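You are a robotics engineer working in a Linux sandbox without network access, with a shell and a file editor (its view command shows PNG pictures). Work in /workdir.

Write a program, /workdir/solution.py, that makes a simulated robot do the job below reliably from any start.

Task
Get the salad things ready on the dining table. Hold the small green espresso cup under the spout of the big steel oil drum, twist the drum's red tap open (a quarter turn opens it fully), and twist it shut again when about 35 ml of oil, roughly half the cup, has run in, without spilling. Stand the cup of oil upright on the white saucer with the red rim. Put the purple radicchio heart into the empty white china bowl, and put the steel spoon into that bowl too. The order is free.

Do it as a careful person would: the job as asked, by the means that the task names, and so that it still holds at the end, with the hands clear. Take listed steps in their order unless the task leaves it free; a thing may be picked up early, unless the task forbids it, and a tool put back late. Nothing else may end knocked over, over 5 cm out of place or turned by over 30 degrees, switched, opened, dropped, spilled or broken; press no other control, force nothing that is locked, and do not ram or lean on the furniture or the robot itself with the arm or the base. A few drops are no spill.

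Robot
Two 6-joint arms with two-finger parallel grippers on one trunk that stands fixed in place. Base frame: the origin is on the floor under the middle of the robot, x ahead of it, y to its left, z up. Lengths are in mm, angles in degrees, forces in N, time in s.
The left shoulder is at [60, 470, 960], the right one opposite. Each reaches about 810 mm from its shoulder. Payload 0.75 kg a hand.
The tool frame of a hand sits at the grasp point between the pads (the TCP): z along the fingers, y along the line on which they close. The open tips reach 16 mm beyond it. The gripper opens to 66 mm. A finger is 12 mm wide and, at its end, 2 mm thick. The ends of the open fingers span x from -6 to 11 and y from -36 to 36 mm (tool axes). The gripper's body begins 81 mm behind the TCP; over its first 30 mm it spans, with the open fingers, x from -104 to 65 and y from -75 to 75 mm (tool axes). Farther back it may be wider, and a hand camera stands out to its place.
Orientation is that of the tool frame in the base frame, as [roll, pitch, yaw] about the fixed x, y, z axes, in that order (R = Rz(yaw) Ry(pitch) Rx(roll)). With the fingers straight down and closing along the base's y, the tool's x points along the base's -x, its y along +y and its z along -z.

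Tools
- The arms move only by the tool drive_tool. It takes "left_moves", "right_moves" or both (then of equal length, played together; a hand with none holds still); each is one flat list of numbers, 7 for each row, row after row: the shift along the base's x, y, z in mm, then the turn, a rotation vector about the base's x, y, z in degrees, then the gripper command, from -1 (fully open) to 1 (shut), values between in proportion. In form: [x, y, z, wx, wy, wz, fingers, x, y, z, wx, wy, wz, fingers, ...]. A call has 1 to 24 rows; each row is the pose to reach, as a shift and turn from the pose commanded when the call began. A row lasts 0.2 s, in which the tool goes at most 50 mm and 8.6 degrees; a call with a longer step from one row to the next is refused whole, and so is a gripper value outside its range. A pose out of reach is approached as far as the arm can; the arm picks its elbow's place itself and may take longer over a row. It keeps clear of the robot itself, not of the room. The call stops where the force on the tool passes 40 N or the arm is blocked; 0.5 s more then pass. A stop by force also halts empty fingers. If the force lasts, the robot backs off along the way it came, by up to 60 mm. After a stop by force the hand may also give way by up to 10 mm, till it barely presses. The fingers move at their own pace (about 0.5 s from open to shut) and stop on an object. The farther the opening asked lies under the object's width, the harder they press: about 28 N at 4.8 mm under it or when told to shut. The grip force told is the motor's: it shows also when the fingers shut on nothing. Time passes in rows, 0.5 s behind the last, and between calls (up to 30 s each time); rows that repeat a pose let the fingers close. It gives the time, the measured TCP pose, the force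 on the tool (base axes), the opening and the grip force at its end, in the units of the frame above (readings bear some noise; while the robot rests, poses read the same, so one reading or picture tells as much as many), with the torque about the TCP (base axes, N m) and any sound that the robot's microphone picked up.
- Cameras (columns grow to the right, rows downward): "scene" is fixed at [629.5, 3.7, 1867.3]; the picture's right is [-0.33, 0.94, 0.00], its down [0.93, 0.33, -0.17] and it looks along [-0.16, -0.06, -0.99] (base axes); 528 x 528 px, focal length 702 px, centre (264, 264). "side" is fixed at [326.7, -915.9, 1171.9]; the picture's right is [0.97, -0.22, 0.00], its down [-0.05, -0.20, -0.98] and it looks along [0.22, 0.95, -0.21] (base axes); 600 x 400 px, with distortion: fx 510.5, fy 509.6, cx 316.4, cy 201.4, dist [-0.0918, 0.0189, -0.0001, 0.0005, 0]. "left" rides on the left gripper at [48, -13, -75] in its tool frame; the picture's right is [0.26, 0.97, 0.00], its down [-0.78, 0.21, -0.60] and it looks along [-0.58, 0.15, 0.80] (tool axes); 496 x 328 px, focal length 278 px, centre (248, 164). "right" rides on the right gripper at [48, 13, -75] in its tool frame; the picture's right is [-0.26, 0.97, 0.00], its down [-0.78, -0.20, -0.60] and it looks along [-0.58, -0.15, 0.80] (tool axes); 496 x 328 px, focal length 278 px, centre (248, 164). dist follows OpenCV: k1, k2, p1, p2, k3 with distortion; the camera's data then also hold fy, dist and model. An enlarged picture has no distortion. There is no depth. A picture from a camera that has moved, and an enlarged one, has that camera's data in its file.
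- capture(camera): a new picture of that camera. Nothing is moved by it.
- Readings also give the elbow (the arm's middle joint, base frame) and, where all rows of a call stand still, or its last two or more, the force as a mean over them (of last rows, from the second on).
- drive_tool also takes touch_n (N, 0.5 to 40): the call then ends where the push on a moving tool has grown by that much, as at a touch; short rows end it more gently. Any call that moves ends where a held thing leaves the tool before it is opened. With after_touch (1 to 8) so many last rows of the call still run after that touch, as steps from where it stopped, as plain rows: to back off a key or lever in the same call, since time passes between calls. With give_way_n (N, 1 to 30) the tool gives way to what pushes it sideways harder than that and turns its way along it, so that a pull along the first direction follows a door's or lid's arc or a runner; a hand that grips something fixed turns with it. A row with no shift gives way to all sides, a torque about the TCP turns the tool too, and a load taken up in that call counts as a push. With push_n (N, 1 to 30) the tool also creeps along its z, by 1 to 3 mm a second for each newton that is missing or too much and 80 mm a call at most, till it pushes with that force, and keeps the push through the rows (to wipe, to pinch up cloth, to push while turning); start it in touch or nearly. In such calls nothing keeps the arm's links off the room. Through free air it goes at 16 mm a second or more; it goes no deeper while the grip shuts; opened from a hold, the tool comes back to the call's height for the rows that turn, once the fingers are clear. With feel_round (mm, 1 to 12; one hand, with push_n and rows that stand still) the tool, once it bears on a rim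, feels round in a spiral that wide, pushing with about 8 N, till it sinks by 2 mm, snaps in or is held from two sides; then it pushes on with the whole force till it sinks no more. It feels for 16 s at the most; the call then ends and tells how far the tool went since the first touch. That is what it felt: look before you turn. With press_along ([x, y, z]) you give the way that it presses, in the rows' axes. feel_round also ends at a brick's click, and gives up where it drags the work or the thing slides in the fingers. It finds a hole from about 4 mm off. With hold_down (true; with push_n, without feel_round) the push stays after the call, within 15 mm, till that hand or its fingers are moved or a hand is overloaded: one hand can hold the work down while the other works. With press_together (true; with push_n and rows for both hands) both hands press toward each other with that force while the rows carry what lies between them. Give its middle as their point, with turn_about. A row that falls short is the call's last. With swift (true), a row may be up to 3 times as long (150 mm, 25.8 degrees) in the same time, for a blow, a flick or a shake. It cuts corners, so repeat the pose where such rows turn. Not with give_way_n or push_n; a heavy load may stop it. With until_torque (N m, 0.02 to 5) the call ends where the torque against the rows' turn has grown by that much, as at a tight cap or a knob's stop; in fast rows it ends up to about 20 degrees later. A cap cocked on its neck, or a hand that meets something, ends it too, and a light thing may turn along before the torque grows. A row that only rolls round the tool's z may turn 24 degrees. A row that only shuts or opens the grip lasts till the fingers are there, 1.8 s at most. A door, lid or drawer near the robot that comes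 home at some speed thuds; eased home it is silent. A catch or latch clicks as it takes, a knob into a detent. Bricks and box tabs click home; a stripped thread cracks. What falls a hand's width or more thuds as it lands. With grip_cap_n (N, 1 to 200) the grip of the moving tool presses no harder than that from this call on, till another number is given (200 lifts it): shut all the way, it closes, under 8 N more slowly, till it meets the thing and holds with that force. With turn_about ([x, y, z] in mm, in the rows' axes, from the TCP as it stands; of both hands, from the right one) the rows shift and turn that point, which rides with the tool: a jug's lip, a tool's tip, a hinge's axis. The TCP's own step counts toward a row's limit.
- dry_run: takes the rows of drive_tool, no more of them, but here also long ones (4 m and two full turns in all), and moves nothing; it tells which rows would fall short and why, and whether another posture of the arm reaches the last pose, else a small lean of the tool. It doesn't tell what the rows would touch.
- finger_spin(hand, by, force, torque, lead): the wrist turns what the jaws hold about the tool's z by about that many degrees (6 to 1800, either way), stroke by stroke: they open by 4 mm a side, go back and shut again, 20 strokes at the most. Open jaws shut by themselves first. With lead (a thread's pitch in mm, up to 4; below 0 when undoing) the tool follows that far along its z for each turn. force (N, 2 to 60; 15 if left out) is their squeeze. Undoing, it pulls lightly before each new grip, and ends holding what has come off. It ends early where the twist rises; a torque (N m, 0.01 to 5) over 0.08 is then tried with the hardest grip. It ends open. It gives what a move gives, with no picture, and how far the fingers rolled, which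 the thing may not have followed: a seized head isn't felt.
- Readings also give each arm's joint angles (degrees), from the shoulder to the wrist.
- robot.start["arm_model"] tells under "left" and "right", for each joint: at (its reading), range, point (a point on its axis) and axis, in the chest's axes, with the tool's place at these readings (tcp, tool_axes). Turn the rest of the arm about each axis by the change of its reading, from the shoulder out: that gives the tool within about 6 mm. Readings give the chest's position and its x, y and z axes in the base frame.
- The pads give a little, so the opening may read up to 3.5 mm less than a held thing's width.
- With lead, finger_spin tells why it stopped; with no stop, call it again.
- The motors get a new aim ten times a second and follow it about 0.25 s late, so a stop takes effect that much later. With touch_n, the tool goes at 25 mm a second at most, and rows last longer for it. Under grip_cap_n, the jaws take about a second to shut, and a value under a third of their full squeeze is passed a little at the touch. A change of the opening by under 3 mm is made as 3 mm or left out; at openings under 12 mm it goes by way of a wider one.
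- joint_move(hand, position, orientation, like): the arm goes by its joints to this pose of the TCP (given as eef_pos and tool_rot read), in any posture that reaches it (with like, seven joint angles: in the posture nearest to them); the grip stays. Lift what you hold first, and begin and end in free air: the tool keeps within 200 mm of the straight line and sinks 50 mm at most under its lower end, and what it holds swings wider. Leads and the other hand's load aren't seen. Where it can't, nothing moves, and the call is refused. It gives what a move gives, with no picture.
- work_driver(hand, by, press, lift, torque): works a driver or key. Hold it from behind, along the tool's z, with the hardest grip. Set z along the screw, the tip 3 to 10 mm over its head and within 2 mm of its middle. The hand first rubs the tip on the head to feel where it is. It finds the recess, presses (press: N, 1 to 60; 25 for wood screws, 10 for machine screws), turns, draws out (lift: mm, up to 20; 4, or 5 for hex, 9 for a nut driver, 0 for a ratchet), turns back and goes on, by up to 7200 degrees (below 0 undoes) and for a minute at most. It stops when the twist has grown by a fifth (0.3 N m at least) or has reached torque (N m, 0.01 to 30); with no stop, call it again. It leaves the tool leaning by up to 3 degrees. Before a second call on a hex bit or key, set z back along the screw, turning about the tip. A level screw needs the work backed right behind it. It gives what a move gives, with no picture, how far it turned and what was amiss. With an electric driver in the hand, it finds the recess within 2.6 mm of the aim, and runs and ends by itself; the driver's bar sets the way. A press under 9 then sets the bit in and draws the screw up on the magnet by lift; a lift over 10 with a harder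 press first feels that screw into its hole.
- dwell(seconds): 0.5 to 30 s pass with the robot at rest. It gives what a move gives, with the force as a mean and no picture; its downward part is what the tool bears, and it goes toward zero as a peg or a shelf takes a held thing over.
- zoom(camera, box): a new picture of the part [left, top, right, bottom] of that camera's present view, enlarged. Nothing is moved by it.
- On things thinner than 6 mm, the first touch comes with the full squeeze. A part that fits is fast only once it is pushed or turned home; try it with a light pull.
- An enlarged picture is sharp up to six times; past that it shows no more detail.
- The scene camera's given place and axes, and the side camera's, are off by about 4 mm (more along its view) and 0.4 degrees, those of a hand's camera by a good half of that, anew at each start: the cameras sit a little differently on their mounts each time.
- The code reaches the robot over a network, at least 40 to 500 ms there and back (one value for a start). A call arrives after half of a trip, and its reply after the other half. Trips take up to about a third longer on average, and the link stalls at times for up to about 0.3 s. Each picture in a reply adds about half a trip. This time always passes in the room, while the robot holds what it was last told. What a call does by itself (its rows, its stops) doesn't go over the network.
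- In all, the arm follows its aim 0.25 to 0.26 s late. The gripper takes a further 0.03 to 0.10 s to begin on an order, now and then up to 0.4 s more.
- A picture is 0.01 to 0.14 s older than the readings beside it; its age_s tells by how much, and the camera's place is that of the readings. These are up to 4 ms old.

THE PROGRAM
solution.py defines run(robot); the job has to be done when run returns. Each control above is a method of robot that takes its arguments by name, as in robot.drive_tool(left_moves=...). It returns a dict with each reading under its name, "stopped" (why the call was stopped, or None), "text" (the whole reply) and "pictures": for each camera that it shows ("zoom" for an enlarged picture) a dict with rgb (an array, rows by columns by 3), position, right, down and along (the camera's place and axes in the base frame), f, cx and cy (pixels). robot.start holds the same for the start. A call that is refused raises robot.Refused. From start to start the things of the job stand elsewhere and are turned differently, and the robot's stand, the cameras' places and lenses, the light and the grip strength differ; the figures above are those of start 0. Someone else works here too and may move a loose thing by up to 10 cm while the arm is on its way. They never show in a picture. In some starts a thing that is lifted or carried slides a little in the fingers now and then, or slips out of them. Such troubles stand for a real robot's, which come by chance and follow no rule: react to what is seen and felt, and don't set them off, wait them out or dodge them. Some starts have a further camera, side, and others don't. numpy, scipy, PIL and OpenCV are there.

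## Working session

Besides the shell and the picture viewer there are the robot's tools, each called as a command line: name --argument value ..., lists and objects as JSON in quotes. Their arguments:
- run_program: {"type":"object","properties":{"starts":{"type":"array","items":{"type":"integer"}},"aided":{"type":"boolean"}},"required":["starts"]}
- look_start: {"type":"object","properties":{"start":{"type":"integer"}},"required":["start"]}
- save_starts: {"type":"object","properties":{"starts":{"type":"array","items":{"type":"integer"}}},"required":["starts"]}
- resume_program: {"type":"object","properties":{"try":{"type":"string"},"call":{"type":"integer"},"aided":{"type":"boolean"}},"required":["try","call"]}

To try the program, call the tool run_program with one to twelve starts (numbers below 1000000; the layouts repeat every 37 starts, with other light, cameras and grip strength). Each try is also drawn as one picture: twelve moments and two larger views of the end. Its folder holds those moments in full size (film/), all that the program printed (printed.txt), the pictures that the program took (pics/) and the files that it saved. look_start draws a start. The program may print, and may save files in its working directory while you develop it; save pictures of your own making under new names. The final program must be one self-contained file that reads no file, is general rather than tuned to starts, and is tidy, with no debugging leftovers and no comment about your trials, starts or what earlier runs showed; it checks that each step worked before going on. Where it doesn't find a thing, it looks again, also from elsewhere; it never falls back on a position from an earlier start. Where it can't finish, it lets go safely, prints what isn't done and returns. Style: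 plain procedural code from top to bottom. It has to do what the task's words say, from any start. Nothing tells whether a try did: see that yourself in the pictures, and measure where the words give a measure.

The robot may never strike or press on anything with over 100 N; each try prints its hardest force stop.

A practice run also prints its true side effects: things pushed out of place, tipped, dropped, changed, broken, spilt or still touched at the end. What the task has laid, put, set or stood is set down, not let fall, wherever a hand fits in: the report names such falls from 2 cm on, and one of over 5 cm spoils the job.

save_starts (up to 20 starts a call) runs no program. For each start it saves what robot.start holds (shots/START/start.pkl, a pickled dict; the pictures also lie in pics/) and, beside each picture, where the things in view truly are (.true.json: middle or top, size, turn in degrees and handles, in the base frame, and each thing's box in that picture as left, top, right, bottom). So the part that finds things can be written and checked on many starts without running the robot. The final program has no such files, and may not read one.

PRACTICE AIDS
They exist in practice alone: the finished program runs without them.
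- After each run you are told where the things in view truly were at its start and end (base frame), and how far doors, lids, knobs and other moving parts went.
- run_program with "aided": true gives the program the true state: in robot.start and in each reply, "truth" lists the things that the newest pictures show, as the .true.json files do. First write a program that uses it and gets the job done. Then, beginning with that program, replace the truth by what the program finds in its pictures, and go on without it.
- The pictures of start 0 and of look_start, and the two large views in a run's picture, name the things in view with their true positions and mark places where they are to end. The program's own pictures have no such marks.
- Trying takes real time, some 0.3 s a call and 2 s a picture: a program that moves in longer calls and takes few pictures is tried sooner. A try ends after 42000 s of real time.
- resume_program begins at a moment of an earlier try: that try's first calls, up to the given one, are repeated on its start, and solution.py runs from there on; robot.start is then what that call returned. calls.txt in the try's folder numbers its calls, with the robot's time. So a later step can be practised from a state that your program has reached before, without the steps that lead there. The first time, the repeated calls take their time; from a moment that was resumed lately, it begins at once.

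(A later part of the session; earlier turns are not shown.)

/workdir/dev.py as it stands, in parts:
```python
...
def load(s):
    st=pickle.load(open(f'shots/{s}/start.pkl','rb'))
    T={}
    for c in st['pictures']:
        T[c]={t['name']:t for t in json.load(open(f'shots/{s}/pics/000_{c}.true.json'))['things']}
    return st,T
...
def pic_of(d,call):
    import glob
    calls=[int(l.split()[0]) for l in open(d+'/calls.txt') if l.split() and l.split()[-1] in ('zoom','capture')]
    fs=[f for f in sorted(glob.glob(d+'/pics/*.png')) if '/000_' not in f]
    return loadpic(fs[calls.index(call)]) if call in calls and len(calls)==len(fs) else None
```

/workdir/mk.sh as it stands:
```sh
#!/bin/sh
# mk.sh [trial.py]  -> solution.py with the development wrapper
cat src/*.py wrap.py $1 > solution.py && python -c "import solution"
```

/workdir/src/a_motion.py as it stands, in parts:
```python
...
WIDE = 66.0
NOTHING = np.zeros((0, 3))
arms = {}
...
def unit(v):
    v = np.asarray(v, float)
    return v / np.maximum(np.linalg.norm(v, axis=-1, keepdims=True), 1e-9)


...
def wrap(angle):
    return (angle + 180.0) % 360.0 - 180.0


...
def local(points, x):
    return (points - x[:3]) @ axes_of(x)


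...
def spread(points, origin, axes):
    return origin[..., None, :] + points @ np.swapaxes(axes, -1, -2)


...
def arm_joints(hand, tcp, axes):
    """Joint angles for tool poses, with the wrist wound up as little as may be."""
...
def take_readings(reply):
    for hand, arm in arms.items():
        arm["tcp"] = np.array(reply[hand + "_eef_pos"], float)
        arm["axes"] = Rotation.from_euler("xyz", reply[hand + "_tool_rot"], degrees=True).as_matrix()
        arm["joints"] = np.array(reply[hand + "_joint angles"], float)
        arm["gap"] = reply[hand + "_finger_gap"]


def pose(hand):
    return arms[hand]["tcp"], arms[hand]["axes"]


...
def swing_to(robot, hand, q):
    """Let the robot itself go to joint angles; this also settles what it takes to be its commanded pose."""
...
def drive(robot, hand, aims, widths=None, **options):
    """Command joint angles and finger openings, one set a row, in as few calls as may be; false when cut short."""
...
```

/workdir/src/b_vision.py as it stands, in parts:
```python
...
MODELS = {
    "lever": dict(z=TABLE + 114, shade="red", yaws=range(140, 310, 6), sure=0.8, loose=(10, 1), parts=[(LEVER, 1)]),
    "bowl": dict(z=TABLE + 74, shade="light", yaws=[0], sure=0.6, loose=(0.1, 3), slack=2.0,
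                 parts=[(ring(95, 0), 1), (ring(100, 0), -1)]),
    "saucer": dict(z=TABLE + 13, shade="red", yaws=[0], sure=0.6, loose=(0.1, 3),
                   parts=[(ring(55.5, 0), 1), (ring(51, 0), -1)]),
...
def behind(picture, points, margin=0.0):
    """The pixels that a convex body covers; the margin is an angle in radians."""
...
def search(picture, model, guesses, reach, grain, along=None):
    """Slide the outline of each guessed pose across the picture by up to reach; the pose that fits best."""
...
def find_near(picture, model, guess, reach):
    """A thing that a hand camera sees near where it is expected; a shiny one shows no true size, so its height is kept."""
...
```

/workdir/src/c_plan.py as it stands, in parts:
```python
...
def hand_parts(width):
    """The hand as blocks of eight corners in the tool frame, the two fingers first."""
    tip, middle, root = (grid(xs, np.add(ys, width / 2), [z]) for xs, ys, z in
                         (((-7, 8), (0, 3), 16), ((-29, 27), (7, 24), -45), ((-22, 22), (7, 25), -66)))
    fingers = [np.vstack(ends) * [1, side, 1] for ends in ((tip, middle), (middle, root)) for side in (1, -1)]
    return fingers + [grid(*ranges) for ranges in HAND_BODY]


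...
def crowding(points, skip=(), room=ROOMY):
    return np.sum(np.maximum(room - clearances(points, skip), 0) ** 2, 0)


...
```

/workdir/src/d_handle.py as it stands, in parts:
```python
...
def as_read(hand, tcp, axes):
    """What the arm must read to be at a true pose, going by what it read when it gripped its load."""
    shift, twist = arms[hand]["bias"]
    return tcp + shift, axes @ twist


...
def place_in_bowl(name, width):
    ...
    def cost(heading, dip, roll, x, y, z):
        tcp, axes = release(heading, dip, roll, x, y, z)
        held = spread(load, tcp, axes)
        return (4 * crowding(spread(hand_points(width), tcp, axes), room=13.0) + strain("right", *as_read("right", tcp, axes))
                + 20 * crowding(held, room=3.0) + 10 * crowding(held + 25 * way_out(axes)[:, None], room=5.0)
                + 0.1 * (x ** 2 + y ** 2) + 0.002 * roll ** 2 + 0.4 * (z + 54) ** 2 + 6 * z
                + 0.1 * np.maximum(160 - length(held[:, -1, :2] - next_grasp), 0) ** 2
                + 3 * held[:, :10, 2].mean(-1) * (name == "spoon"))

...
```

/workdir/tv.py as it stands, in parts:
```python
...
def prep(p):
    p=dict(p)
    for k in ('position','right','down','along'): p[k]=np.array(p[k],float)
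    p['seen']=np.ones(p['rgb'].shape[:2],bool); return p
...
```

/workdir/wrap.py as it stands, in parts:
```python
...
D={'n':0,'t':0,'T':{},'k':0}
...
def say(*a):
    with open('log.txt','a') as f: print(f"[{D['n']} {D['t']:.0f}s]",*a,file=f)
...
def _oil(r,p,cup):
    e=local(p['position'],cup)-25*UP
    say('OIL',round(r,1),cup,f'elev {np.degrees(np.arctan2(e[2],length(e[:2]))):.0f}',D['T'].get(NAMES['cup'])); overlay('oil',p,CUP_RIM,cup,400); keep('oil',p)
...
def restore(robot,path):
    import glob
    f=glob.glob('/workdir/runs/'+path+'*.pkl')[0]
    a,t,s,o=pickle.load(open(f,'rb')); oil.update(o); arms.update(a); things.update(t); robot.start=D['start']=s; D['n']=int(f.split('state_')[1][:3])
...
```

View /tmp/m.png

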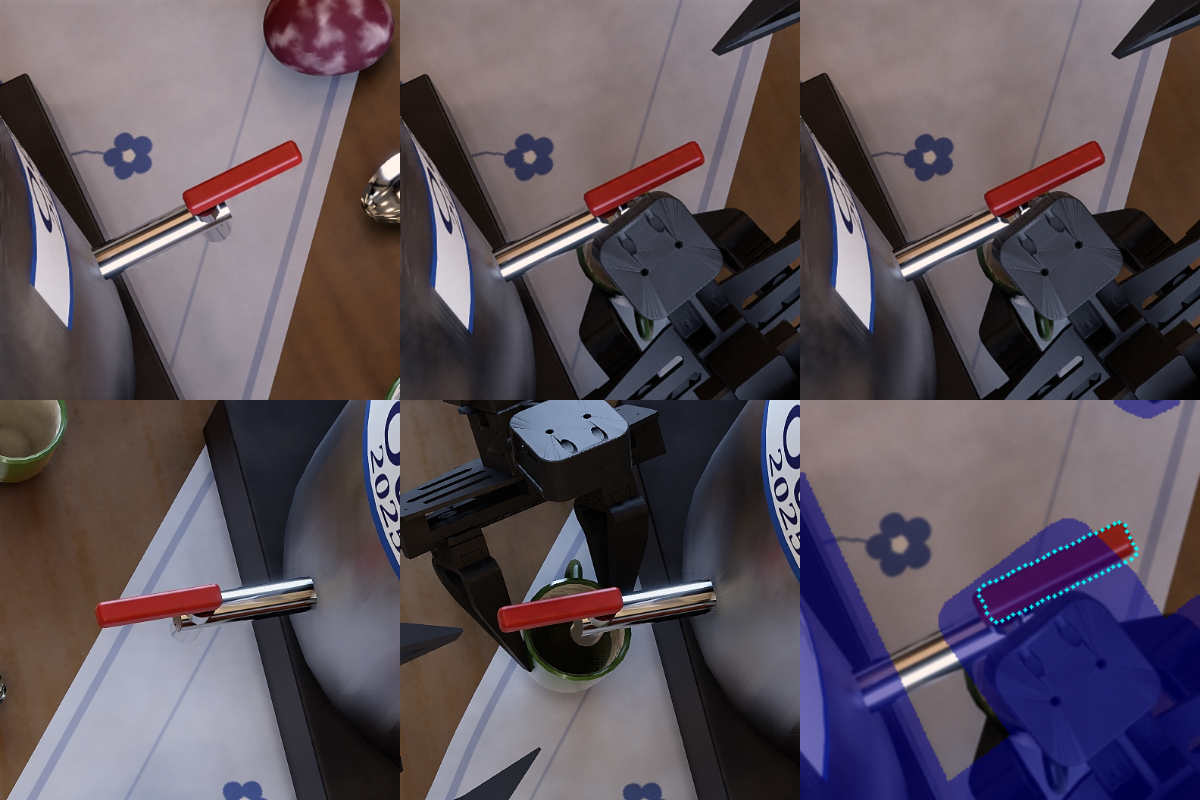

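```bash
cd /workdir && tail -32 runs/036_start61/log.txt | cut -c1-210; cat runs/036_start61/printed.txt
```

```text
[205 379s] top saucer [369.1  -2.5 803.1  -1.6] q0.87 true [375.  -4. 803.  35.   0.] err [-5.9  1.5  0.1]
[206 379s] top cup [366.6  -5.4 848.1   1.3] q0.77 true [375. -15. 854.  90.   1.] err [-8.4  9.6 -5.9]
[207 382s]   l 7 at [364.2  -8.3 848.5] [-58.  33.  -6.] err [-0.1  1.4 -0.7] rot 0.8 gap 52.2 q [ 57.  31. 109.  -2. -16.   7.] F [-1.  0.  4.] sag [1.8 0.2] 
[208 383s]   l 5 at [365.5  -8.4 841.9] [-58.  33.  -6.] err [ 1.2  1.3 -1.3] rot 0.6 gap 52.2 q [ 57.  32. 109.  -1. -18.   6.] F [-3.  8.  6.] sag [1.8 0.2] 
[209 385s]   l 5 at [365.4  -9.2 838. ] [-58.  33.  -6.] err [1.1 0.5 0.8] rot 0.5 gap 52.2 q [ 57.  33. 109.  -1. -19.   6.] F [0. 1. 4.] sag [1.8 0.2] 
[210 387s]   l 6 at [364.7  -8.6 830.3] [-58.  33.  -6.] err [ 0.4  1.1 -0.9] rot 0.9 gap 52.2 q [ 58.  34. 108.  -0. -19.   6.] F [-6. 10.  6.] sag [1.8 0.2] 
[211 388s]   l 5 at [364.6 -10.  828.1] [-58.  32.  -5.] err [ 0.3 -0.3  2.9] rot 0.1 gap 52.2 q [ 58.  34. 108.  -1. -20.   6.] F [-7. 11.  8.] sag [1.8 0.2] 
[212 390s]   l 7 at [365.7 -11.7 827.8] [-58.  32.  -6.] err [ 1.4 -2.   8.6] rot 0.8 gap 51.9 q [ 57.  35. 108.  -1. -21.   6.] F [-6. 11. 10.] sag [1.8 0.2] 
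[213 392s]   l 2 at [365.8 -12.  827.8] [-58.  32.  -6.] err [ 0.1 -0.7  0.6] rot 0.2 gap 51.9 q [ 57.  35. 108.  -1. -21.   6.] F [-7. 11.  3.] sag [1.8 0.2] 
[213 392s] touch True
[215 396s]   l 7 at [348.2  16.  895.7] [-59.  31.  -6.] err [ 0.8 -0.8  6.9] rot 0.4 gap 66.0 q [ 57.  21. 116.  -5. -16.  10.] F [  7. -12.  -9.] sag [1.8 0.2] 
[216 402s]   l 24 at [ 367.1  415.9 1069.6] [-10.  53.  -1.] err [-3.1  0.6  9.7] rot 1.7 gap 66.0 q [ 10. -32. 125.   0.  50.  -0.] F [11. -4.  3.] sag [0.9 0.2] 
[218 402s] top saucer [367.   -2.2 803.2   0.7] q0.72 true [375.  -4. 803.  35.   0.] err [-8.   1.8  0.2]
[219 402s] top cup [369.4 -10.9 824.2   1. ] q0.85 true [377. -17. 824.  90.   0.] err [-7.6  6.1  0.2]
[219 402s] on saucer True [369.4 -10.9 824.2  87.    0.    0. ] {'name': 'espresso cup', 'centre': [377.0, -6.0, 824.0], 'size': [77.0, 55.0, 52.0], 'yaw': 90.0, 'tilt': 0, 'foot_top_z': [798.0, 850.0]}
[219 402s] POUR OUT {'ml': 33.83927207285029, 'seconds': 6.0} {'name': 'espresso cup', 'centre': [377.0, -6.0, 824.0], 'size': [77.0, 55.0, 52.0], 'yaw': 90.0, 'tilt': 0, 'foot_top_z': [798.0, 850.0]}
[221 402s] top saucer [370.2  -0.8 803.   -1.3] q0.74 true [375.  -4. 803.  35.   0.] err [-4.8  3.2  0. ]
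[222 402s] top cup [369.3 -10.9 824.1   0.9] q0.85 true [377. -17. 824.  90.   0.] err [-7.7  6.1  0.1]
[223 409s]   l 23 at [339.8  63.1 902.2] [-67.  30.   0.] err [ 1.6 -0.2  2.1] rot 0.4 gap 66.0 q [ 49.  15. 126. -39. -25.  27.] F [ 1. -2.  7.] sag [1.4 0.4] 
[224 411s]   l 5 at [346.9  42.8 860.9] [-67.  30.   0.] err [ 0.   0.2 -0.2] rot 0.4 gap 66.0 q [ 51.  24. 121. -32. -28.  20.] F [-6.  9.  5.] sag [1.3 0.3] 
[225 411s] near cup [367.9  -9.7 806.4  87.    6.   -3.1] q0.83 true [377. -17. 824.  90.   0.] err [ -9.1   7.3 -17.6]
[226 413s]   l 5 at [355.5  14.  832.6] [-64.  34.   6.] err [-0.2  0.8 -1.1] rot 0.1 gap 66.0 q [ 54.  31. 113. -23. -21.  10.] F [-7. 11.  5.] sag [1.4 0.3] 
[227 413s] near cup [368.7 -12.1 813.5  87.    1.7   1. ] q0.90 true [377. -17. 824.  90.   0.] err [ -8.3   4.9 -10.5]
[228 415s]   l 8 at [367.  -10.6 826.6] [-67.  32.  -0.] err [-1.2  0.1 -1. ] rot 0.3 gap 66.0 q [ 53.  35. 107. -32. -23.  23.] F [-8.  8.  7.] sag [1.4 0.3] 
[229 418s] grip cup True 54.0 bias [ -0.9  -2.2 -10.8]
[230 422s] STOPPED drive_tool stopped in row 14 (left hand): the held thing left the tool; the commanded pose is now the measured one
[230 422s]   l 19 at [367.3 -11.7 904.5] [-69.  32.  -1.] err [ -0.3  -0.5 -12.8] rot 0.7 gap 19.5 q [ 53.  25. 106. -59. -16.  50.] F [ 2. -0.  2.] sag [1.4 0.3] STOP
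[230 422s] ZIGZAG 7 7
[231 425s]   l 7 at [366.2 -11.  913.9] [-68.  32.  -0.] err [-1.4  0.2 -3.4] rot 0.6 gap 0.0 q [ 53.  23. 106. -64. -14.  55.] F [ 1.  2. -8.] sag [1.5 0.4] 
[233 433s]   l 35 at [529.7 -64.2 905.4] [-69.  33.  -1.] err [-1.6  2.  -8.5] rot 1.1 gap 0.0 q [  43.   51.   56. -129.  -28.  119.] F [-18.  14.   2.] sag [1.7 0.7] 
[236 442s]   l 33 at [530.9 -64.9 903.6] [-68.  32. 164.] err [ 1.1 -0.8 -2.4] rot 1.0 gap 0.0 q [  43.   51.   57. -126.  -27.  -49.] F [ 4. -4.  3.] sag [1.7 0.8] 
[237 452s] end
solution.py:1393: UserWarning: Gimbal lock detected. Setting third angle to zero since it is not possible to uniquely determine all angles.
  r=f(*a,**k); after(r,*a,**k); return r
read 33.8
```

```bash
cd /workdir && awk -F'[][ ]' '$2>=55 && $2<=75' runs/036_start62/log.txt | grep -v STOPPED | cut -c1-210; grep -h STOPPED runs/036_start62/log.txt | cut -c1-260 | head -8
```

```text
[55 96s]   r 11 at [ 722.5 -212.1  848.9] [ 27.  54. -16.] err [-0.6 -1.3 -3.9] rot 0.7 gap 57.4 q [ 20.  64.  32.   6.  48. -26.] F [-37. -14.  -1.] sag [1.3 0.8] 
[56 98s]   r 7 at [ 720.5 -212.3  833. ] [ 28.  55. -16.] err [-2.  -0.2 -7.9] rot 1.1 gap 57.4 q [ 20.  65.  32.   6.  48. -26.] F [-25.  -9.   2.] sag [1.3 0.8] 
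[57 100s]   r 4 at [ 720.7 -213.3  828.4] [ 27.  55. -17.] err [-1.8 -1.2 -6.5] rot 0.7 gap 57.1 q [ 20.  65.  33.   6.  47. -26.] F [-13.  -5.   0.] sag [1.3 0.8] STOP
[58 101s]   r 2 at [ 720.4 -213.5  828.6] [ 27.  55. -17.] err [-0.1 -0.6  0.4] rot 0.0 gap 57.1 q [ 20.  65.  33.   6.  47. -26.] F [-14.  -6.  -1.] sag [1.3 0.8] 
[58 101s] touch True
[60 104s]   r 8 at [ 714.7 -215.7  839.1] [ 28.  56. -16.] err [ 17.6   9.1 -70.8] rot 0.8 gap 66.1 q [ 20.  62.  36.   6.  48. -26.] F [-33. -11.   2.] sag [1.3 0.8] STOP
[60 104s] ZIGZAG 11 44
[61 107s]   r 44 at [ 713.7 -216.3  846.7] [ 27.  56. -16.] err [ 16.6   8.5 -63.2] rot 0.6 gap 66.1 q [ 20.  61.  37.   6.  48. -26.] F [-18.  -7.  -1.] sag [1.3 0.8] STOP
[61 107s] ZIGZAG 12 48
[62 110s]   r 48 at [ 713.  -215.3  856. ] [ 28.  55. -16.] err [ 15.9   9.5 -53.9] rot 0.2 gap 66.1 q [ 20.  60.  37.   6.  48. -26.] F [-13.  -5.   3.] sag [1.3 0.8] STOP
[62 110s] ZIGZAG 14 56
[63 113s]   r 56 at [ 710.7 -216.4  851.6] [ 28.  56. -16.] err [ 13.6   8.4 -58.3] rot 0.8 gap 66.1 q [ 20.  60.  38.   6.  48. -26.] F [-16.  -5.   1.] sag [1.3 0.8] STOP
[64 114s]   r 27 at [ 705.7 -219.5  849. ] [ 28.  56. -16.] err [ 335.5  195.8 -210.9] rot 32.3 gap 66.1 q [ 20.  59.  41.   6.  47. -27.] F [2. 0. 3.] sag [1.3 0.8] STOP
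[64 114s] ZIGZAG 49 88
[65 118s]   r 88 at [ 704.2 -222.1  850.7] [ 27.  57. -16.] err [ 334.   193.2 -209.2] rot 31.8 gap 66.1 q [ 20.  58.  42.   6.  47. -26.] F [-9. -3.  0.] sag [1.3 0.8] STOP
[65 118s] ZIGZAG 60 105
[70 143s]   r 105 at [ 367.5 -416.6 1062.8] [10. 54. -0.] err [-2.7 -1.3  2.9] rot 1.1 gap 66.1 q [ 10. -31. 126.  -0.  50.   0.] F [14.  2.  4.] sag [0.9 0.8] 
[72 144s] top bowl [ 695.  -224.6  864.1   -1.3] q0.93 true [ 700. -227.  864.  129.    0.] err [-5.   2.4  0.1]
[73 144s] bowlfit [ 719.  -208.3  824.1   54.    -2.     2.1] q1.00
[73 144s] in bowl radicchio True [ 719.  -208.3  824.1   54.    -2.     2.1] {'name': 'radicchio heart', 'centre': [724.0, -210.0, 831.0], 'size': [60.0, 75.0, 52.0], 'yaw': 143.0, 'tilt': 12, 'foot_top_z': [79
[74 144s] top saucer [437.7 -18.5 803.1  -0.4] q0.89 true [ 443.  -21.  803. -138.    0.] err [-5.3  2.5  0.1]
[75 144s] top lever [602.5  73.2 904.  224.4] q1.00 true [ 608.   71.  904. -135.    0.] err [-5.5  2.2 -0. ]
[57 100s] STOPPED drive_tool stopped in row 4 (right hand): the force on the tool passed its limit at 40 N (the readings are from after the stop); the commanded pose is now the measured one
[60 104s] STOPPED drive_tool stopped in row 4 (right hand): the force on the tool passed its limit at 40 N (the readings are from after the stop); the commanded pose is now the measured one
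[61 107s] STOPPED drive_tool stopped in row 12 (right hand): the force on the tool passed its limit at 40 N (the readings are from after the stop); the commanded pose is now the measured one
[62 110s] STOPPED drive_tool stopped in row 11 (right hand): the force on the tool passed its limit at 40 N (the readings are from after the stop); the commanded pose is now the measured one
[63 113s] STOPPED drive_tool stopped in row 11 (right hand): the force on the tool passed its limit at 40 N (the readings are from after the stop); the commanded pose is now the measured one
[64 114s] STOPPED drive_tool stopped in row 4 (right hand): the force on the tool passed its limit at 40 N (the readings are from after the stop); the commanded pose is now the measured one
[65 118s] STOPPED drive_tool stopped in row 15 (right hand): the force on the tool passed its limit at 40 N (the readings are from after the stop); the commanded pose is now the measured one
```

```bash
cd /workdir && grep -h "STOPPED joint_move" runs/0[23]*/log.txt | head -3; cat > tr8.py <<'EOF'

def trial(robot):
    s=robot.start
    restore(robot,'036_start62/state_04'); take_readings(s); A=arms['right']; A['load']=NOTHING; A['width']=WIDE
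    A['sag']=np.array([0,1.3,0,.75,0,.1,0]); A['aim']=A['joints']-A['sag']; swing_to(robot,'right',A['aim'])
    def go(d2,d4,n=3):
        a=A['aim'].copy(); ok=drive(robot,'right',[a+np.array([0,d2,0,d4,0,0,0])*min(1,(k+1)/max(n-1,1)) for k in range(n)])
        F=np.array(D['rep']['right_force']); say(f'd {d2} {d4}',ok,'q',A['joints'][[1,3]].round(2).tolist(),'aim-q',(A['aim']-A['joints'])[[1,3]].round(2).tolist(),'Fr',round(float(F@unit([660,257,0])),1),'Fz',F[2])
    go(-7,-2,10)
    for k in range(8): go(.5,0)
    for k in range(6): go(0,.25)
    for k in range(8): go(-.5,0)
    for k in range(6): go(0,-.25)
EOF
ls runs/036_start62/state*; ./mk.sh tr8.py
```

```text
runs/036_start62/state_014_survey.pkl
runs/036_start62/state_040_put_in_bowl.pkl
runs/036_start62/state_042_survey.pkl
runs/036_start62/state_073_put_in_bowl.pkl
runs/036_start62/state_074_survey.pkl
runs/036_start62/state_084_pick_cup.pkl
runs/036_start62/state_095_stand_beside_spout.pkl
runs/036_start62/state_104_hold_under_spout.pkl
runs/036_start62/state_123_feel_lever.pkl
runs/036_start62/state_138_measure_oil.pkl
runs/036_start62/state_150_measure_oil.pkl
runs/036_start62/state_163_measure_oil.pkl
runs/036_start62/state_174_fill_cup.pkl
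runs/036_start62/state_174_work_tap.pkl
```

resume_program --try "036_start62" --call 59 --aided true

```text
start 62: the program ran to its end; ended at 144 s after 30 calls; force stops 4, the hardest at 40 N; side effects: none; picture: runs/037_start62/film.png
truly, at the start (base frame, mm): espresso cup middle [460.0, 134.0, 816.0], turned 135.0 degrees; saucer middle [443.0, -21.0, 797.0], turned -138.0 degrees; radicchio heart middle [658.0, -35.0, 816.0], turned 135.0 degrees; china bowl middle [700.0, -219.0, 829.0], turned 135.0 degrees; spoon middle [516.0, -120.0, 799.0], turned -135.0 degrees; oil tap middle [592.0, 54.0, 904.0], turned to 0.0 degrees (shut 0.0, open 90.0); oil drum middle [718.0, 181.0, 1032.0], turned -45.0 degrees; oil drum lid middle [743.0, 206.0, 1214.0], turned -45.0 degrees
truly, at the end (base frame, mm): espresso cup middle [460.0, 134.0, 816.0], turned 135.0 degrees; saucer middle [443.0, -21.0, 797.0], turned -138.0 degrees; radicchio heart middle [725.0, -209.0, 832.0], turned 143.0 degrees; china bowl middle [701.0, -227.0, 829.0], turned 129.0 degrees; spoon middle [713.0, -272.0, 842.0], turned 127.0 degrees; peach middle [899.0, -109.0, 915.0], turned -85.0 degrees; peach middle [963.0, -149.0, 917.0], turned -97.0 degrees; peach middle [905.0, -31.0, 918.0], turned 40.0 degrees; peach middle [933.0, -76.0, 968.0], turned -130.0 degrees; peach middle [964.0, -76.0, 901.0], turned -94.0 degrees; terracotta bowl middle [965.0, -74.0, 902.0], turned 147.0 degrees; wooden riser middle [965.0, -74.0, 824.0], turned 135.0 degrees; embroidered table cloth middle [987.0, -102.0, 789.0], its own corners [[1340.0, 321.0, 739.0], [553.0, 261.0, 790.0], [650.0, -509.0, 698.0], [1419.0, -466.0, 790.0]], 100% lying open; oil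 tap middle [592.0, 54.0, 904.0], turned to -0.0 degrees (shut 0.0, open 90.0); peach middle [1004.0, -109.0, 970.0], turned 139.0 degrees; peach middle [1030.0, -115.0, 907.0], turned -169.0 degrees
truly, parts that move: oil tap turns from 0 (shut) to 90 (open) degrees: 0 at the start, 0 to 0 on the way, -0 at the end
```

```bash
cd /workdir && cut -c1-150 runs/037_start62/log.txt
```

```text
[42 106s] d -7 -2 True q [60.4, 30.2] aim-q [-3.8, 0.05] Fr -4.1 Fz -9.1
[43 108s] STOPPED drive_tool stopped in row 3 (right hand): the force on the tool passed its limit at 40 N (the readings are from after the stop); the
[43 108s] d 0.5 0 False q [60.2, 30.8] aim-q [-1.3, -0.75] Fr -12.5 Fz -1.3
[44 109s] d 0.5 0 True q [60.2, 30.7] aim-q [-0.8, -0.65] Fr -7.9 Fz 2.1
[45 110s] d 0.5 0 True q [60.2, 31.5] aim-q [-0.3, -1.45] Fr 17.7 Fz 4.8
[46 112s] d 0.5 0 True q [60.4, 31.6] aim-q [0.0, -1.55] Fr -38.7 Fz -1.1
[47 113s] d 0.5 0 True q [60.9, 31.4] aim-q [0.0, -1.35] Fr -24.1 Fz 1.8
[48 115s] d 0.5 0 True q [61.8, 31.0] aim-q [-0.4, -0.95] Fr -38.9 Fz -0.2
[49 116s] d 0.5 0 True q [62.4, 30.6] aim-q [-0.5, -0.55] Fr -39.2 Fz 0.5
[50 117s] d 0.5 0 True q [63.5, 29.5] aim-q [-1.1, 0.55] Fr -38.5 Fz -0.2
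[51 118s] d 0 0.25 True q [63.5, 30.5] aim-q [-1.1, -0.2] Fr 18.8 Fz 4.5
[52 120s] d 0 0.25 True q [63.5, 30.8] aim-q [-1.1, -0.25] Fr -22.4 Fz -1.4
[53 121s] d 0 0.25 True q [63.6, 32.1] aim-q [-1.2, -1.3] Fr 7.7 Fz -1.4
[54 122s] d 0 0.25 True q [63.6, 31.6] aim-q [-1.2, -0.55] Fr -31.4 Fz -1.7
[55 124s] d 0 0.25 True q [63.6, 32.0] aim-q [-1.2, -0.7] Fr 22.7 Fz 2.4
[56 125s] d 0 0.25 True q [63.6, 33.1] aim-q [-1.2, -1.55] Fr 23.0 Fz 0.0
[57 126s] d -0.5 0 True q [63.6, 32.6] aim-q [-1.7, -1.05] Fr -21.3 Fz -2.9
[58 128s] d -0.5 0 True q [63.5, 31.9] aim-q [-2.1, -0.35] Fr -23.5 Fz -3.5
[59 129s] d -0.5 0 True q [63.5, 31.4] aim-q [-2.6, 0.15] Fr -7.0 Fz -4.4
[60 130s] d -0.5 0 True q [63.5, 31.2] aim-q [-3.1, 0.35] Fr 38.2 Fz -2.9
[61 132s] STOPPED drive_tool stopped in row 3 (right hand): the force on the tool passed its limit at 40 N (the readings are from after the stop); the
[61 132s] d -0.5 0 False q [63.1, 31.5] aim-q [-1.3, -0.75] Fr 20.3 Fz 2.0
[62 133s] d -0.5 0 True q [63.1, 31.5] aim-q [-1.8, -0.75] Fr 24.6 Fz 0.9
[63 134s] d -0.5 0 True q [63.1, 31.6] aim-q [-2.3, -0.85] Fr 34.6 Fz -0.5
[64 136s] d -0.5 0 True q [63.1, 32.0] aim-q [-2.8, -1.25] Fr 35.3 Fz -3.5
[65 137s] d 0 -0.25 True q [63.1, 31.4] aim-q [-2.8, -0.9] Fr 8.8 Fz -4.7
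[66 138s] STOPPED drive_tool stopped in row 3 (right hand): the force on the tool passed its limit at 40 N (the readings are from after the stop); the
[66 138s] d 0 -0.25 False q [63.0, 31.9] aim-q [-1.3, -0.75] Fr 13.4 Fz 1.1
[67 140s] d 0 -0.25 True q [63.0, 31.1] aim-q [-1.3, -0.2] Fr -31.8 Fz -1.0
[68 141s] d 0 -0.25 True q [63.0, 30.7] aim-q [-1.3, -0.05] Fr -0.0 Fz 1.4
[69 142s] d 0 -0.25 True q [63.0, 31.0] aim-q [-1.3, -0.6] Fr 22.3 Fz 2.6
[70 144s] d 0 -0.25 True q [63.0, 30.9] aim-q [-1.3, -0.75] Fr -28.9 Fz -1.4
[70 144s] end
```

```bash
cd /workdir && cat > tr8.py <<'EOF'

def trial(robot):
    s=robot.start
    restore(robot,'036_start62/state_04'); take_readings(s); A=arms['right']; A['load']=NOTHING; A['width']=WIDE
    A['sag']=np.array([0,1.3,0,.75,0,.1,0]); A['aim']=A['joints']-A['sag']; swing_to(robot,'right',A['aim'])
    def go(d2,d4):
        t0=D['t']; swing_to(robot,'right',A['aim']+np.array([0,d2,0,d4,0,0,0]))
        F=np.array(D['rep']['right_force']); say(f'd {d2} {d4}',D['rep']['stopped'],'q',A['joints'][[1,3]].round(2).tolist(),'aim-q',(A['aim']-A['joints'])[[1,3]].round(2).tolist(),'Fr',round(float(F@unit([660,257,0])),1),'Fz',F[2],A['tcp'])
    go(-7,1)
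    for rep in range(2):
        for k in range(4): go(-3,4)
        for k in range(4): go(3,-4)
    go(-12,16); go(12,-16); go(-30,50); go(30,-50); go(-30,50)
    say(D['rep']['text'])
EOF
./mk.sh tr8.py
```

```text
(no output)
```

resume_program --try "036_start62" --call 59 --aided true

```text
start 62: the program ran to its end; ended at 130 s after 23 calls; force stops 5, the hardest at 40 N; side effects: tureen was pushed out of place; radicchio is still touched; tureen is still touched; dessert spoon is still touched; picture: runs/038_start62/film.png
truly, at the start (base frame, mm): espresso cup middle [460.0, 134.0, 816.0], turned 135.0 degrees; saucer middle [443.0, -21.0, 797.0], turned -138.0 degrees; radicchio heart middle [658.0, -35.0, 816.0], turned 135.0 degrees; china bowl middle [700.0, -219.0, 829.0], turned 135.0 degrees; spoon middle [516.0, -120.0, 799.0], turned -135.0 degrees; oil tap middle [592.0, 54.0, 904.0], turned to 0.0 degrees (shut 0.0, open 90.0); oil drum middle [718.0, 181.0, 1032.0], turned -45.0 degrees; oil drum lid middle [743.0, 206.0, 1214.0], turned -45.0 degrees
truly, at the end (base frame, mm): espresso cup middle [460.0, 134.0, 816.0], turned 135.0 degrees; saucer middle [443.0, -21.0, 797.0], turned -138.0 degrees; radicchio heart middle [589.0, -248.0, 821.0], turned 146.0 degrees; china bowl middle [588.0, -267.0, 829.0], turned -168.0 degrees; spoon middle [631.0, -303.0, 848.0], turned 173.0 degrees; oil tap middle [592.0, 54.0, 904.0], turned to -0.0 degrees (shut 0.0, open 90.0); peach middle [899.0, -109.0, 915.0], turned -85.0 degrees; peach middle [905.0, -31.0, 918.0], turned 40.0 degrees; peach middle [963.0, -149.0, 917.0], turned -97.0 degrees; peach middle [933.0, -76.0, 968.0], turned -130.0 degrees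; wooden riser middle [965.0, -74.0, 824.0], turned 135.0 degrees; peach middle [964.0, -76.0, 901.0], turned -94.0 degrees; terracotta bowl middle [965.0, -74.0, 902.0], turned 147.0 degrees; oil drum middle [718.0, 181.0, 1032.0], turned -45.0 degrees; embroidered table cloth middle [987.0, -102.0, 789.0], its own corners [[1340.0, 321.0, 739.0], [553.0, 261.0, 790.0], [654.0, -498.0, 693.0], [1419.0, -466.0, 790.0]], 100% lying open
truly, parts that move: oil tap turns from 0 (shut) to 90 (open) degrees: 0 at the start, 0 to 0 on the way, -0 at the end
```

```bash
cd /workdir && cut -c1-250 runs/038_start62/log.txt
```

```text
[42 105s] d -7 1 None q [59.7, 33.3] aim-q [-3.1, -0.05] Fr 34.7 Fz -2.3 [ 727.1 -209.9  890.5]
[43 106s] STOPPED joint_move stopped (right hand): the force on the tool passed its limit at 40 N (the readings are from after the stop); the commanded pose is now the measured one
[43 106s] d -3 4 stopped (right hand): the force on the tool passed its limit at 40 N (the readings are from after the stop); the commanded pose is now the measured one q [58.2, 35.2] aim-q [-1.3, -0.75] Fr -33.9 Fz -0.3 [ 723.9 -210.4  896.4]
[44 107s] STOPPED joint_move stopped (right hand): the force on the tool passed its limit at 40 N (the readings are from after the stop); the commanded pose is now the measured one
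[44 107s] d -3 4 stopped (right hand): the force on the tool passed its limit at 40 N (the readings are from after the stop); the commanded pose is now the measured one q [57.4, 38.0] aim-q [-1.3, -0.75] Fr -6.3 Fz 1.8 [ 716.3 -211.5  886.1]
[45 108s] d -3 4 None q [56.4, 41.1] aim-q [-3.3, 0.15] Fr 38.7 Fz -2.4 [ 707.9 -213.   875.3]
[46 109s] d -3 4 None q [53.5, 44.8] aim-q [-3.4, 0.45] Fr 36.9 Fz -4.0 [ 698.8 -216.8  883.7]
[47 110s] d 3 -4 None q [53.8, 42.4] aim-q [-0.7, -1.15] Fr -28.8 Fz -1.8 [ 706.  -214.2  897.7]
[48 111s] d 3 -4 None q [56.7, 37.6] aim-q [-0.6, -0.35] Fr -36.7 Fz -0.7 [ 717.2 -212.1  895.8]
[49 112s] d 3 -4 None q [59.3, 34.5] aim-q [-0.2, -1.25] Fr -35.7 Fz 0.2 [ 724.4 -210.1  887.1]
[50 113s] d 3 -4 None q [62.2, 30.9] aim-q [-0.1, -1.65] Fr -36.9 Fz 1.1 [ 732.3 -208.6  879.5]
[51 114s] STOPPED joint_move stopped (right hand): the force on the tool passed its limit at 40 N (the readings are from after the stop); the commanded pose is now the measured one
[51 114s] d -3 4 stopped (right hand): the force on the tool passed its limit at 40 N (the readings are from after the stop); the commanded pose is now the measured one q [62.3, 33.2] aim-q [-1.3, -0.75] Fr 15.4 Fz 1.7 [ 723.7 -208.9  859.6]
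[52 116s] STOPPED joint_move stopped (right hand): the force on the tool passed its limit at 40 N (the readings are from after the stop); the commanded pose is now the measured one
[52 116s] d -3 4 stopped (right hand): the force on the tool passed its limit at 40 N (the readings are from after the stop); the commanded pose is now the measured one q [61.5, 36.0] aim-q [-1.3, -0.75] Fr -23.6 Fz 1.6 [ 715.7 -210.8  849.5]
[53 117s] STOPPED joint_move stopped (right hand): the force on the tool passed its limit at 40 N (the readings are from after the stop); the commanded pose is now the measured one
[53 117s] d -3 4 stopped (right hand): the force on the tool passed its limit at 40 N (the readings are from after the stop); the commanded pose is now the measured one q [60.5, 39.1] aim-q [-1.3, -0.75] Fr -0.1 Fz 1.3 [ 707.1 -212.4  840.3]
[54 118s] d -3 4 None q [59.2, 42.1] aim-q [-3.0, 0.25] Fr 37.9 Fz -5.1 [ 699.6 -215.4  834.6]
[55 119s] d 3 -4 None q [59.7, 39.1] aim-q [-0.5, -0.75] Fr -35.6 Fz 1.4 [ 708.5 -213.1  849.6]
[56 120s] d 3 -4 None q [62.8, 34.7] aim-q [-0.6, -0.35] Fr -38.9 Fz 0.6 [ 716.7 -210.4  842.4]
[57 121s] d 3 -4 None q [66.0, 30.4] aim-q [-0.8, -0.05] Fr -38.3 Fz 2.0 [ 724.1 -208.5  833. ]
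[58 122s] d 3 -4 None q [68.1, 28.5] aim-q [0.1, -2.15] Fr -35.2 Fz 3.7 [ 728.8 -205.9  823.7]
[59 123s] d -12 16 None q [59.5, 42.1] aim-q [-3.3, 0.25] Fr 37.5 Fz -5.1 [ 697.9 -213.4  831.2]
[60 124s] d 12 -16 None q [68.5, 27.4] aim-q [-0.3, -1.05] Fr -36.0 Fz 4.2 [ 728.2 -205.7  823.6]
[61 126s] d -30 50 None q [41.0, 76.4] aim-q [-2.8, -0.05] Fr 24.5 Fz -6.0 [ 583.2 -258.5  818.5]
[62 128s] d 30 -50 None q [68.5, 27.2] aim-q [-0.3, -0.85] Fr -38.0 Fz 3.7 [ 730.8 -207.   827. ]
[63 130s] d -30 50 None q [41.2, 75.9] aim-q [-3.0, 0.45] Fr 24.9 Fz -6.3 [ 584.9 -259.   818.9]
[63 130s] clock: 130.2
left_eef_pos: [369.4, 415.8, 1054.4]
left_tool_rot: [180.0, 34.2, 169.9]
left_force: [0.4, -0.7, 0.2]
left_ft_torque: [0.03, 0.03, 0.05]
left_finger_gap: 66.1
left_grip_force: 0.1
left_joint angles: [9.8, -29.6, 0.0, 125.4, 0.2, 50.0, -0.4]
left_elbow: [-34.8, 486.0, 1249.9]
right_eef_pos: [584.9, -259.0, 818.9]
right_tool_rot: [-177.5, 16.7, -136.4]
right_force: [23.4, 8.5, -6.3]
right_ft_torque: [0.16, -0.26, -0.04]
right_finger_gap: 65.8
right_grip_force: 0.1
right_joint angles: [20.4, 41.2, 0.0, 75.9, 5.8, 46.8, -26.3]
right_elbow: [287.1, -386.0, 1145.9]
chest position: [0.0, 0.1, 960.0]
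chest axes: [[1.0, 0.0, 0.0], [0.0, 1.0, 0.0], [0.0, 0.0, 1.0]]
stops so far: 6, the hardest at 40 N
[63 130s] end
```

```bash
cd /workdir; cat tp3.py; cat tp4.py | head -20
```

```text
import warnings; warnings.simplefilter('ignore')
exec(open('tv.py').read().split("def one")[0])
def hdr(axes): return (Rotation.from_matrix(axes).as_euler('ZYZ',degrees=True)-[0,90,0]).round().astype(int)
def rep(h,tcp,axes,w,skip=()):
    q=arm_joints(h,tcp,axes); c=clearances(spread(hand_points(w),tcp,axes),skip)
    return f'hdr{hdr(axes)} q{q.round().astype(int)[[1,3,4,5,6]]} clr {c[0]:.0f}/{c[1:].min():.0f}'
def one(a):
    s,b=a
    layout(s); arms['right']={}; out=''
    bias=b*unit((things['bowl'][:3]-SHOULDER['right'])*[1,1,0])
    for n,g,w in (('spoon',spoon_grasp,SPOON_OPENING),('radicchio',radicchio_grasp,66)):
        tcp,axes=g(); f=0; out+=f'{s:2d} {n[:3]} {f:5.0f} '+rep('right',tcp,axes,w,[n])
        if n=='spoon': out+=f' side {np.degrees(np.arcsin(axes[2,1])):.0f} x {local(tcp,things[n])[0]:.0f}'; v=spoon_view(tcp,axes); out+=f' pitch {v[2]:.0f} elev {np.degrees(np.arcsin(-view_pose(tcp,axes,*v)[1][2]@[-.6,0,.8])):.0f}'
        else: out+=f' w {2*length(axes[:,1]@axes_of(things[n])*RADICCHIO_RADII):.0f} off {(things[n][:3]-tcp)@axes}'
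        arms['right'].update(load=(placed(HOLDS[n][3],things.pop(n))-tcp)@axes,bias=(bias,np.eye(3)))
        tcp,axes=place_in_bowl(n,w); H=spread(arms['right']['load'],tcp,axes); B=things['bowl']
        out+=' | put '+rep('right',tcp+bias,axes,w)[:-6]+f' clr {clearances(spread(hand_points(w),tcp,axes)).min():.0f} gap {clearances(H).min():.0f}'
        if n=='spoon':
            d=H[9]-H[-1]; out+=f' head {(H[9]-[*B[:2],797]).round()} slope {np.degrees(np.arcsin(-d[2]/length(d))):.0f} yaw {heading_of(d):.0f} zmid {H[13,2]:.0f}\n'
            yaw=heading_of(d); things['spoon']=np.r_[np.r_[B[:2],843]-38*level(yaw),yaw,33*level(yaw+90)[:2]]
        else: out+=f' at {(H.mean(0)-[*B[:2],824]).round()}'
    return out
if __name__=='__main__':
    from multiprocessing import Pool
    for o in Pool(2).map(one,eval(sys.argv[1])): print(o)
import warnings; warnings.simplefilter('ignore')
exec(open('tp3.py').read().split("def one")[0])
for s in (10,26,14,7):
    layout(s); things.pop('spoon'); n='radicchio'; print(s,things[n],local(things[n][:3],things['lever']))
    for h in ('right','left'):
        f,tcp,axes=radicchio_grasp(h)
        print(h,round(f),rep(h,tcp,axes,66,[n]),f' w {2*length(axes[:,1]@axes_of(things[n])*RADICCHIO_RADII):.0f} off {(things[n][:3]-tcp)@axes}',clearances(spread(hand_points(66),tcp,axes),[n]).round())
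```

```bash
cd /workdir && python tp3.py "[(21,0),(25,0),(24,10),(3,0),(10,0),(14,0)]" | sed -E 's/^( ?[0-9]+ ...).*\| put/\1/' ; cp src/d_handle.py /tmp/d_handle.bak; python - <<'EOF'
s=open('/workdir/src/d_handle.py').read()
s=s.replace('''                + 20 * crowding(held, room=3.0)''','''                + 0.6 * np.maximum(48 - arm_joints("right", *as_read("right", tcp, axes))[..., 3], 0) ** 2
                + 20 * crowding(held, room=3.0)''')
open('/workdir/src/d_handle.py','w').write(s)
EOF
echo; python tp3.py "[(21,0),(25,0),(24,10),(3,0),(10,0),(14,0)]" | sed -E 's/^( ?[0-9]+ ...).*\| put/\1/'; cp /tmp/d_handle.bak src/d_handle.py
```

```text
21 spo hdr[ 2 57 35] q[ 60  37 -13  52  59] clr clr 12 gap 2 head [-27.   3.  18.] slope 22 yaw 144 zmid 848
21 rad hdr[33 65 19] q[58 39  6 59  6] clr clr 11 gap 2 at [-26.   4.  27.]
25 spo hdr[ 4 58 41] q[ 59  38 -12  52  63] clr clr 11 gap 2 head [-25.   7.  18.] slope 23 yaw 139 zmid 848
25 rad hdr[27 66 19] q[58 38  3 59 13] clr clr 11 gap 2 at [-25.   6.  27.]
24 spo hdr[  -9   53 -134] q[ 60  39 -25  51 -91] clr clr 9 gap 2 head [-16.  15.  16.] slope 24 yaw 119 zmid 847
24 rad hdr[ 0 57 12] q[ 60  37 -18  54  46] cl clr 11 gap 2 at [-18.  14.  28.]
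 3 spo hdr[  10   45 -101] q[ 63  33 -10  39 -86] cl clr 7 gap 3 head [-7. 34. 36.] slope 21 yaw 94 zmid 861
 3 rad hdr[ 7 44  3] q[ 63  35 -19  39  30] cl clr 8 gap 9 at [-28.   5.  37.]
10 spo hdr[  11   52 -116] q[ 61  36 -13  47 -94] clr clr 10 gap 2 head [-6. 21. 19.] slope 27 yaw 113 zmid 852
10 rad hdr[26 48 13] q[54 51 -4 34 19] clr clr 11 gap 2 at [-20.  21.  24.]
14 spo hdr[ 33  48 119] q[ 63  33   9  42 105] cl clr 8 gap 3 head [  8. -26.  24.] slope 29 yaw -71 zmid 859
14 rad hdr[31 53 -3] q[ 61  35   8  47 -16] cl clr 8 gap 3 at [-20. -18.  31.]

21 spo hdr[ 6 53 42] q[ 56  48 -14  41  65] cl clr 9 gap 2 head [-22.   7.  17.] slope 23 yaw 139 zmid 847
21 rad hdr[18 61 14] q[54 48 -3 49 20] clr clr 11 gap 2 at [-23.   7.  27.]
25 spo hdr[-1 53 45] q[ 56  47 -19  44  77] cl clr 9 gap 2 head [-19.  11.  16.] slope 24 yaw 129 zmid 847
25 rad hdr[ 6 59 13] q[ 56  45 -13  51  38] clr clr 10 gap 2 at [-21.  12.  27.]
24 spo hdr[ 20  51 137] q[ 61  38  -5  42 145] cl clr 9 gap 2 head [-12. -14.  16.] slope 27 yaw -110 zmid 849
24 rad hdr[29 60 -7] q[ 55  45   7  50 -20] clr clr 10 gap 2 at [-17. -19.  29.]
 3 spo hdr[  11   44 -100] q[ 62  36 -10  37 -86] cl clr 6 gap 3 head [-7. 35. 37.] slope 20 yaw 93 zmid 862
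 3 rad hdr[12 45  5] q[ 61  39 -13  36  23] cl clr 8 gap 11 at [-31.   4.  38.]
10 spo hdr[  13   52 -112] q[ 60  38 -12  45 -93] cl clr 9 gap 3 head [-8. 26. 22.] slope 25 yaw 111 zmid 853
10 rad hdr[25 48 13] q[54 51 -6 34 22] clr clr 11 gap 2 at [-20.  21.  24.]
14 spo hdr[ 33  47 120] q[ 62  35  10  40 106] cl clr 8 gap 3 head [  7. -26.  25.] slope 29 yaw -71 zmid 860
14 rad hdr[32 51 -2] q[ 60  39  10  43 -19] cl clr 8 gap 3 at [-19. -17.  31.]
```

```bash
cd /workdir && cat > tl4.py <<'EOF'
exec(open('tv.py').read().split("def one")[0])
import pickle,re
for d in sorted(glob.glob('runs/03[56]_start*')):
    L=open(d+'/log.txt').read()
    m=re.search(r'felt \[([^]]*)\]',L)
    if not m: continue
    lever=np.array([float(v) for v in m[1].split()]); o=''
    for f in sorted(glob.glob(d+'/k*_oil.pkl')):
        n=int(f.split('/k')[1][:3]); p=dev.pic_of(d,n-1)
        if p is None: continue
        _,T,th,ar=pickle.load(open(f,'rb')); arms.update(ar); p=prep(p)
        p['seen']=~np.any([behind(p, spread(part, *pose('right')), 0.03) for part in hand_parts(arms['right']["gap"])[:2]],0)
        x,q=find_near(p,MODELS['lever'],lever,25.)
        o+=f' | {wrap(x[3]-lever[3]):5.1f} q{q:.2f} {local(x[:3],lever).round()}'
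    print(d[5:],o)
EOF
python tl4.py
```

```text
035_start55  |  -2.2 q1.00 [-1.  4.  5.] |  -2.1 q1.00 [-1.  4.  5.] |  -1.6 q1.00 [-2.  5.  5.]
035_start57  |   2.9 q1.00 [ 3. -7. -4.] |   3.1 q1.00 [ 3. -7. -5.] |   3.2 q1.00 [ 3. -6. -4.]
035_start58  |  -4.2 q1.00 [-5.  8.  5.] |  -4.5 q1.00 [-4.  9.  6.] |  -4.7 q1.00 [-4.  7.  6.]
035_start59  |   7.0 q1.00 [ 5. -9. -5.] |   7.2 q1.00 [ 5. -9. -5.] |   7.5 q1.00 [ 5. -8. -5.]
035_start60  |   0.8 q1.00 [ 2. -3.  1.] |   0.5 q1.00 [ 2. -3.  0.] |   1.0 q1.00 [ 2. -3.  1.]
035_start61  |  -0.2 q1.00 [-1.  2.  9.] |   0.0 q1.00 [-2.  2.  9.] |   0.2 q1.00 [-1.  2.  9.]
035_start62  |   1.6 q1.00 [ 2. -7. 11.] |   2.0 q1.00 [ 2. -6. 11.] |   1.9 q1.00 [ 1. -6. 11.]
035_start74  |  -0.8 q1.00 [1. 0. 8.] |  -1.0 q1.00 [ 0. -0.  7.] |  -0.8 q1.00 [0. 0. 7.]
035_start75  |   1.3 q1.00 [ 0. -6.  4.] |   1.8 q1.00 [ 0. -5.  4.] |   2.1 q1.00 [-0. -4.  4.]
035_start76  |  -4.7 q1.00 [-5.  7.  7.] |  -4.8 q1.00 [-5.  7.  7.] |  -4.6 q1.00 [-5.  6.  6.]
035_start77  |  -4.3 q1.00 [-1. -1. -1.] |  -2.6 q1.00 [-7. -6. -4.] |  -4.7 q1.04 [-3. -3. -1.]
036_start40 
036_start58  |  -4.5 q1.00 [-6.  6.  6.] |  -3.7 q1.00 [-5.  7.  6.] |  -3.1 q1.00 [-6.  8.  6.]
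036_start61  |   0.1 q1.00 [-2.  2.  8.] |   0.4 q1.00 [-3.  2.  8.] |  -0.3 q1.00 [-2. -4. 10.]
036_start62  |   1.5 q1.00 [ 2. -7. 11.] |   1.3 q1.00 [ 2. -7. 11.] |   1.6 q1.00 [ 2. -7. 11.]
036_start76  |  -4.9 q1.00 [-5.  7.  8.] |  -4.7 q1.00 [-5.  7.  7.] |  -4.7 q1.00 [-5.  6.  7.]
036_start78  |  -4.2 q1.00 [1. 7. 4.] |  -4.0 q1.00 [2. 7. 4.] |  -4.2 q1.00 [1. 7. 4.]
036_start79  |  -1.6 q1.02 [-2.  2. 19.] |  -0.8 q1.02 [-4.  1. 18.] |  -1.0 q1.02 [-4.  2. 19.]
036_start80  |  -1.6 q1.00 [1. 1. 3.] |  -1.5 q1.00 [1. 1. 3.] |  -1.2 q1.00 [1. 1. 3.]
036_start81  |  -4.1 q1.00 [-2.  4.  8.] |  -4.0 q1.00 [-2.  4.  7.] |  -3.7 q1.00 [-3.  4.  7.]
036_start82  |  -0.8 q1.00 [ 2. -1. 12.] |  -0.5 q1.00 [ 1. -1. 12.] |  -0.4 q1.00 [ 1.  0. 12.]
036_start83  |  -2.5 q1.00 [-1. -3.  4.] |  -2.5 q1.00 [-1. -3.  4.] |  -2.3 q1.00 [-2. -3.  3.] |  -2.1 q1.00 [-2. -3.  3.]
036_start84  |   2.4 q1.00 [-0. -4.  4.] |   2.7 q1.00 [-1. -4.  4.]
```

```bash
cd /workdir && grep -h -B1 "twist .* True" runs/03[0-6]_start*/log.txt | grep swivel | sed -E 's/.* tap (-?[0-9.]+) .*/\1/' | sort -n | uniq -c | tail -12; grep -c "top lever" runs/03[4-6]_start*/log.txt | tr '\n' ' ' | sed 's/runs\///g; s/\/log.txt//g'
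```

```text
    139 -0.0
      1 0.4
      1 2.4
034_start38:5 034_start42:5 034_start44:6 034_start45:7 034_start47:5 034_start48:5 034_start50:5 034_start51:5 034_start52:5 034_start53:5 034_start54:5 034_start63:5 035_start40:7 035_start55:5 035_start57:5 035_start58:5 035_start59:5 035_start60:5 035_start61:5 035_start62:5 035_start74:5 035_start75:5 035_start76:5 035_start77:5 036_start40:8 036_start58:6 036_start61:8 036_start62:5 036_start76:5 036_start78:5 036_start79:5 036_start80:5 036_start81:5 036_start82:5 036_start83:6 036_start84:10 
```

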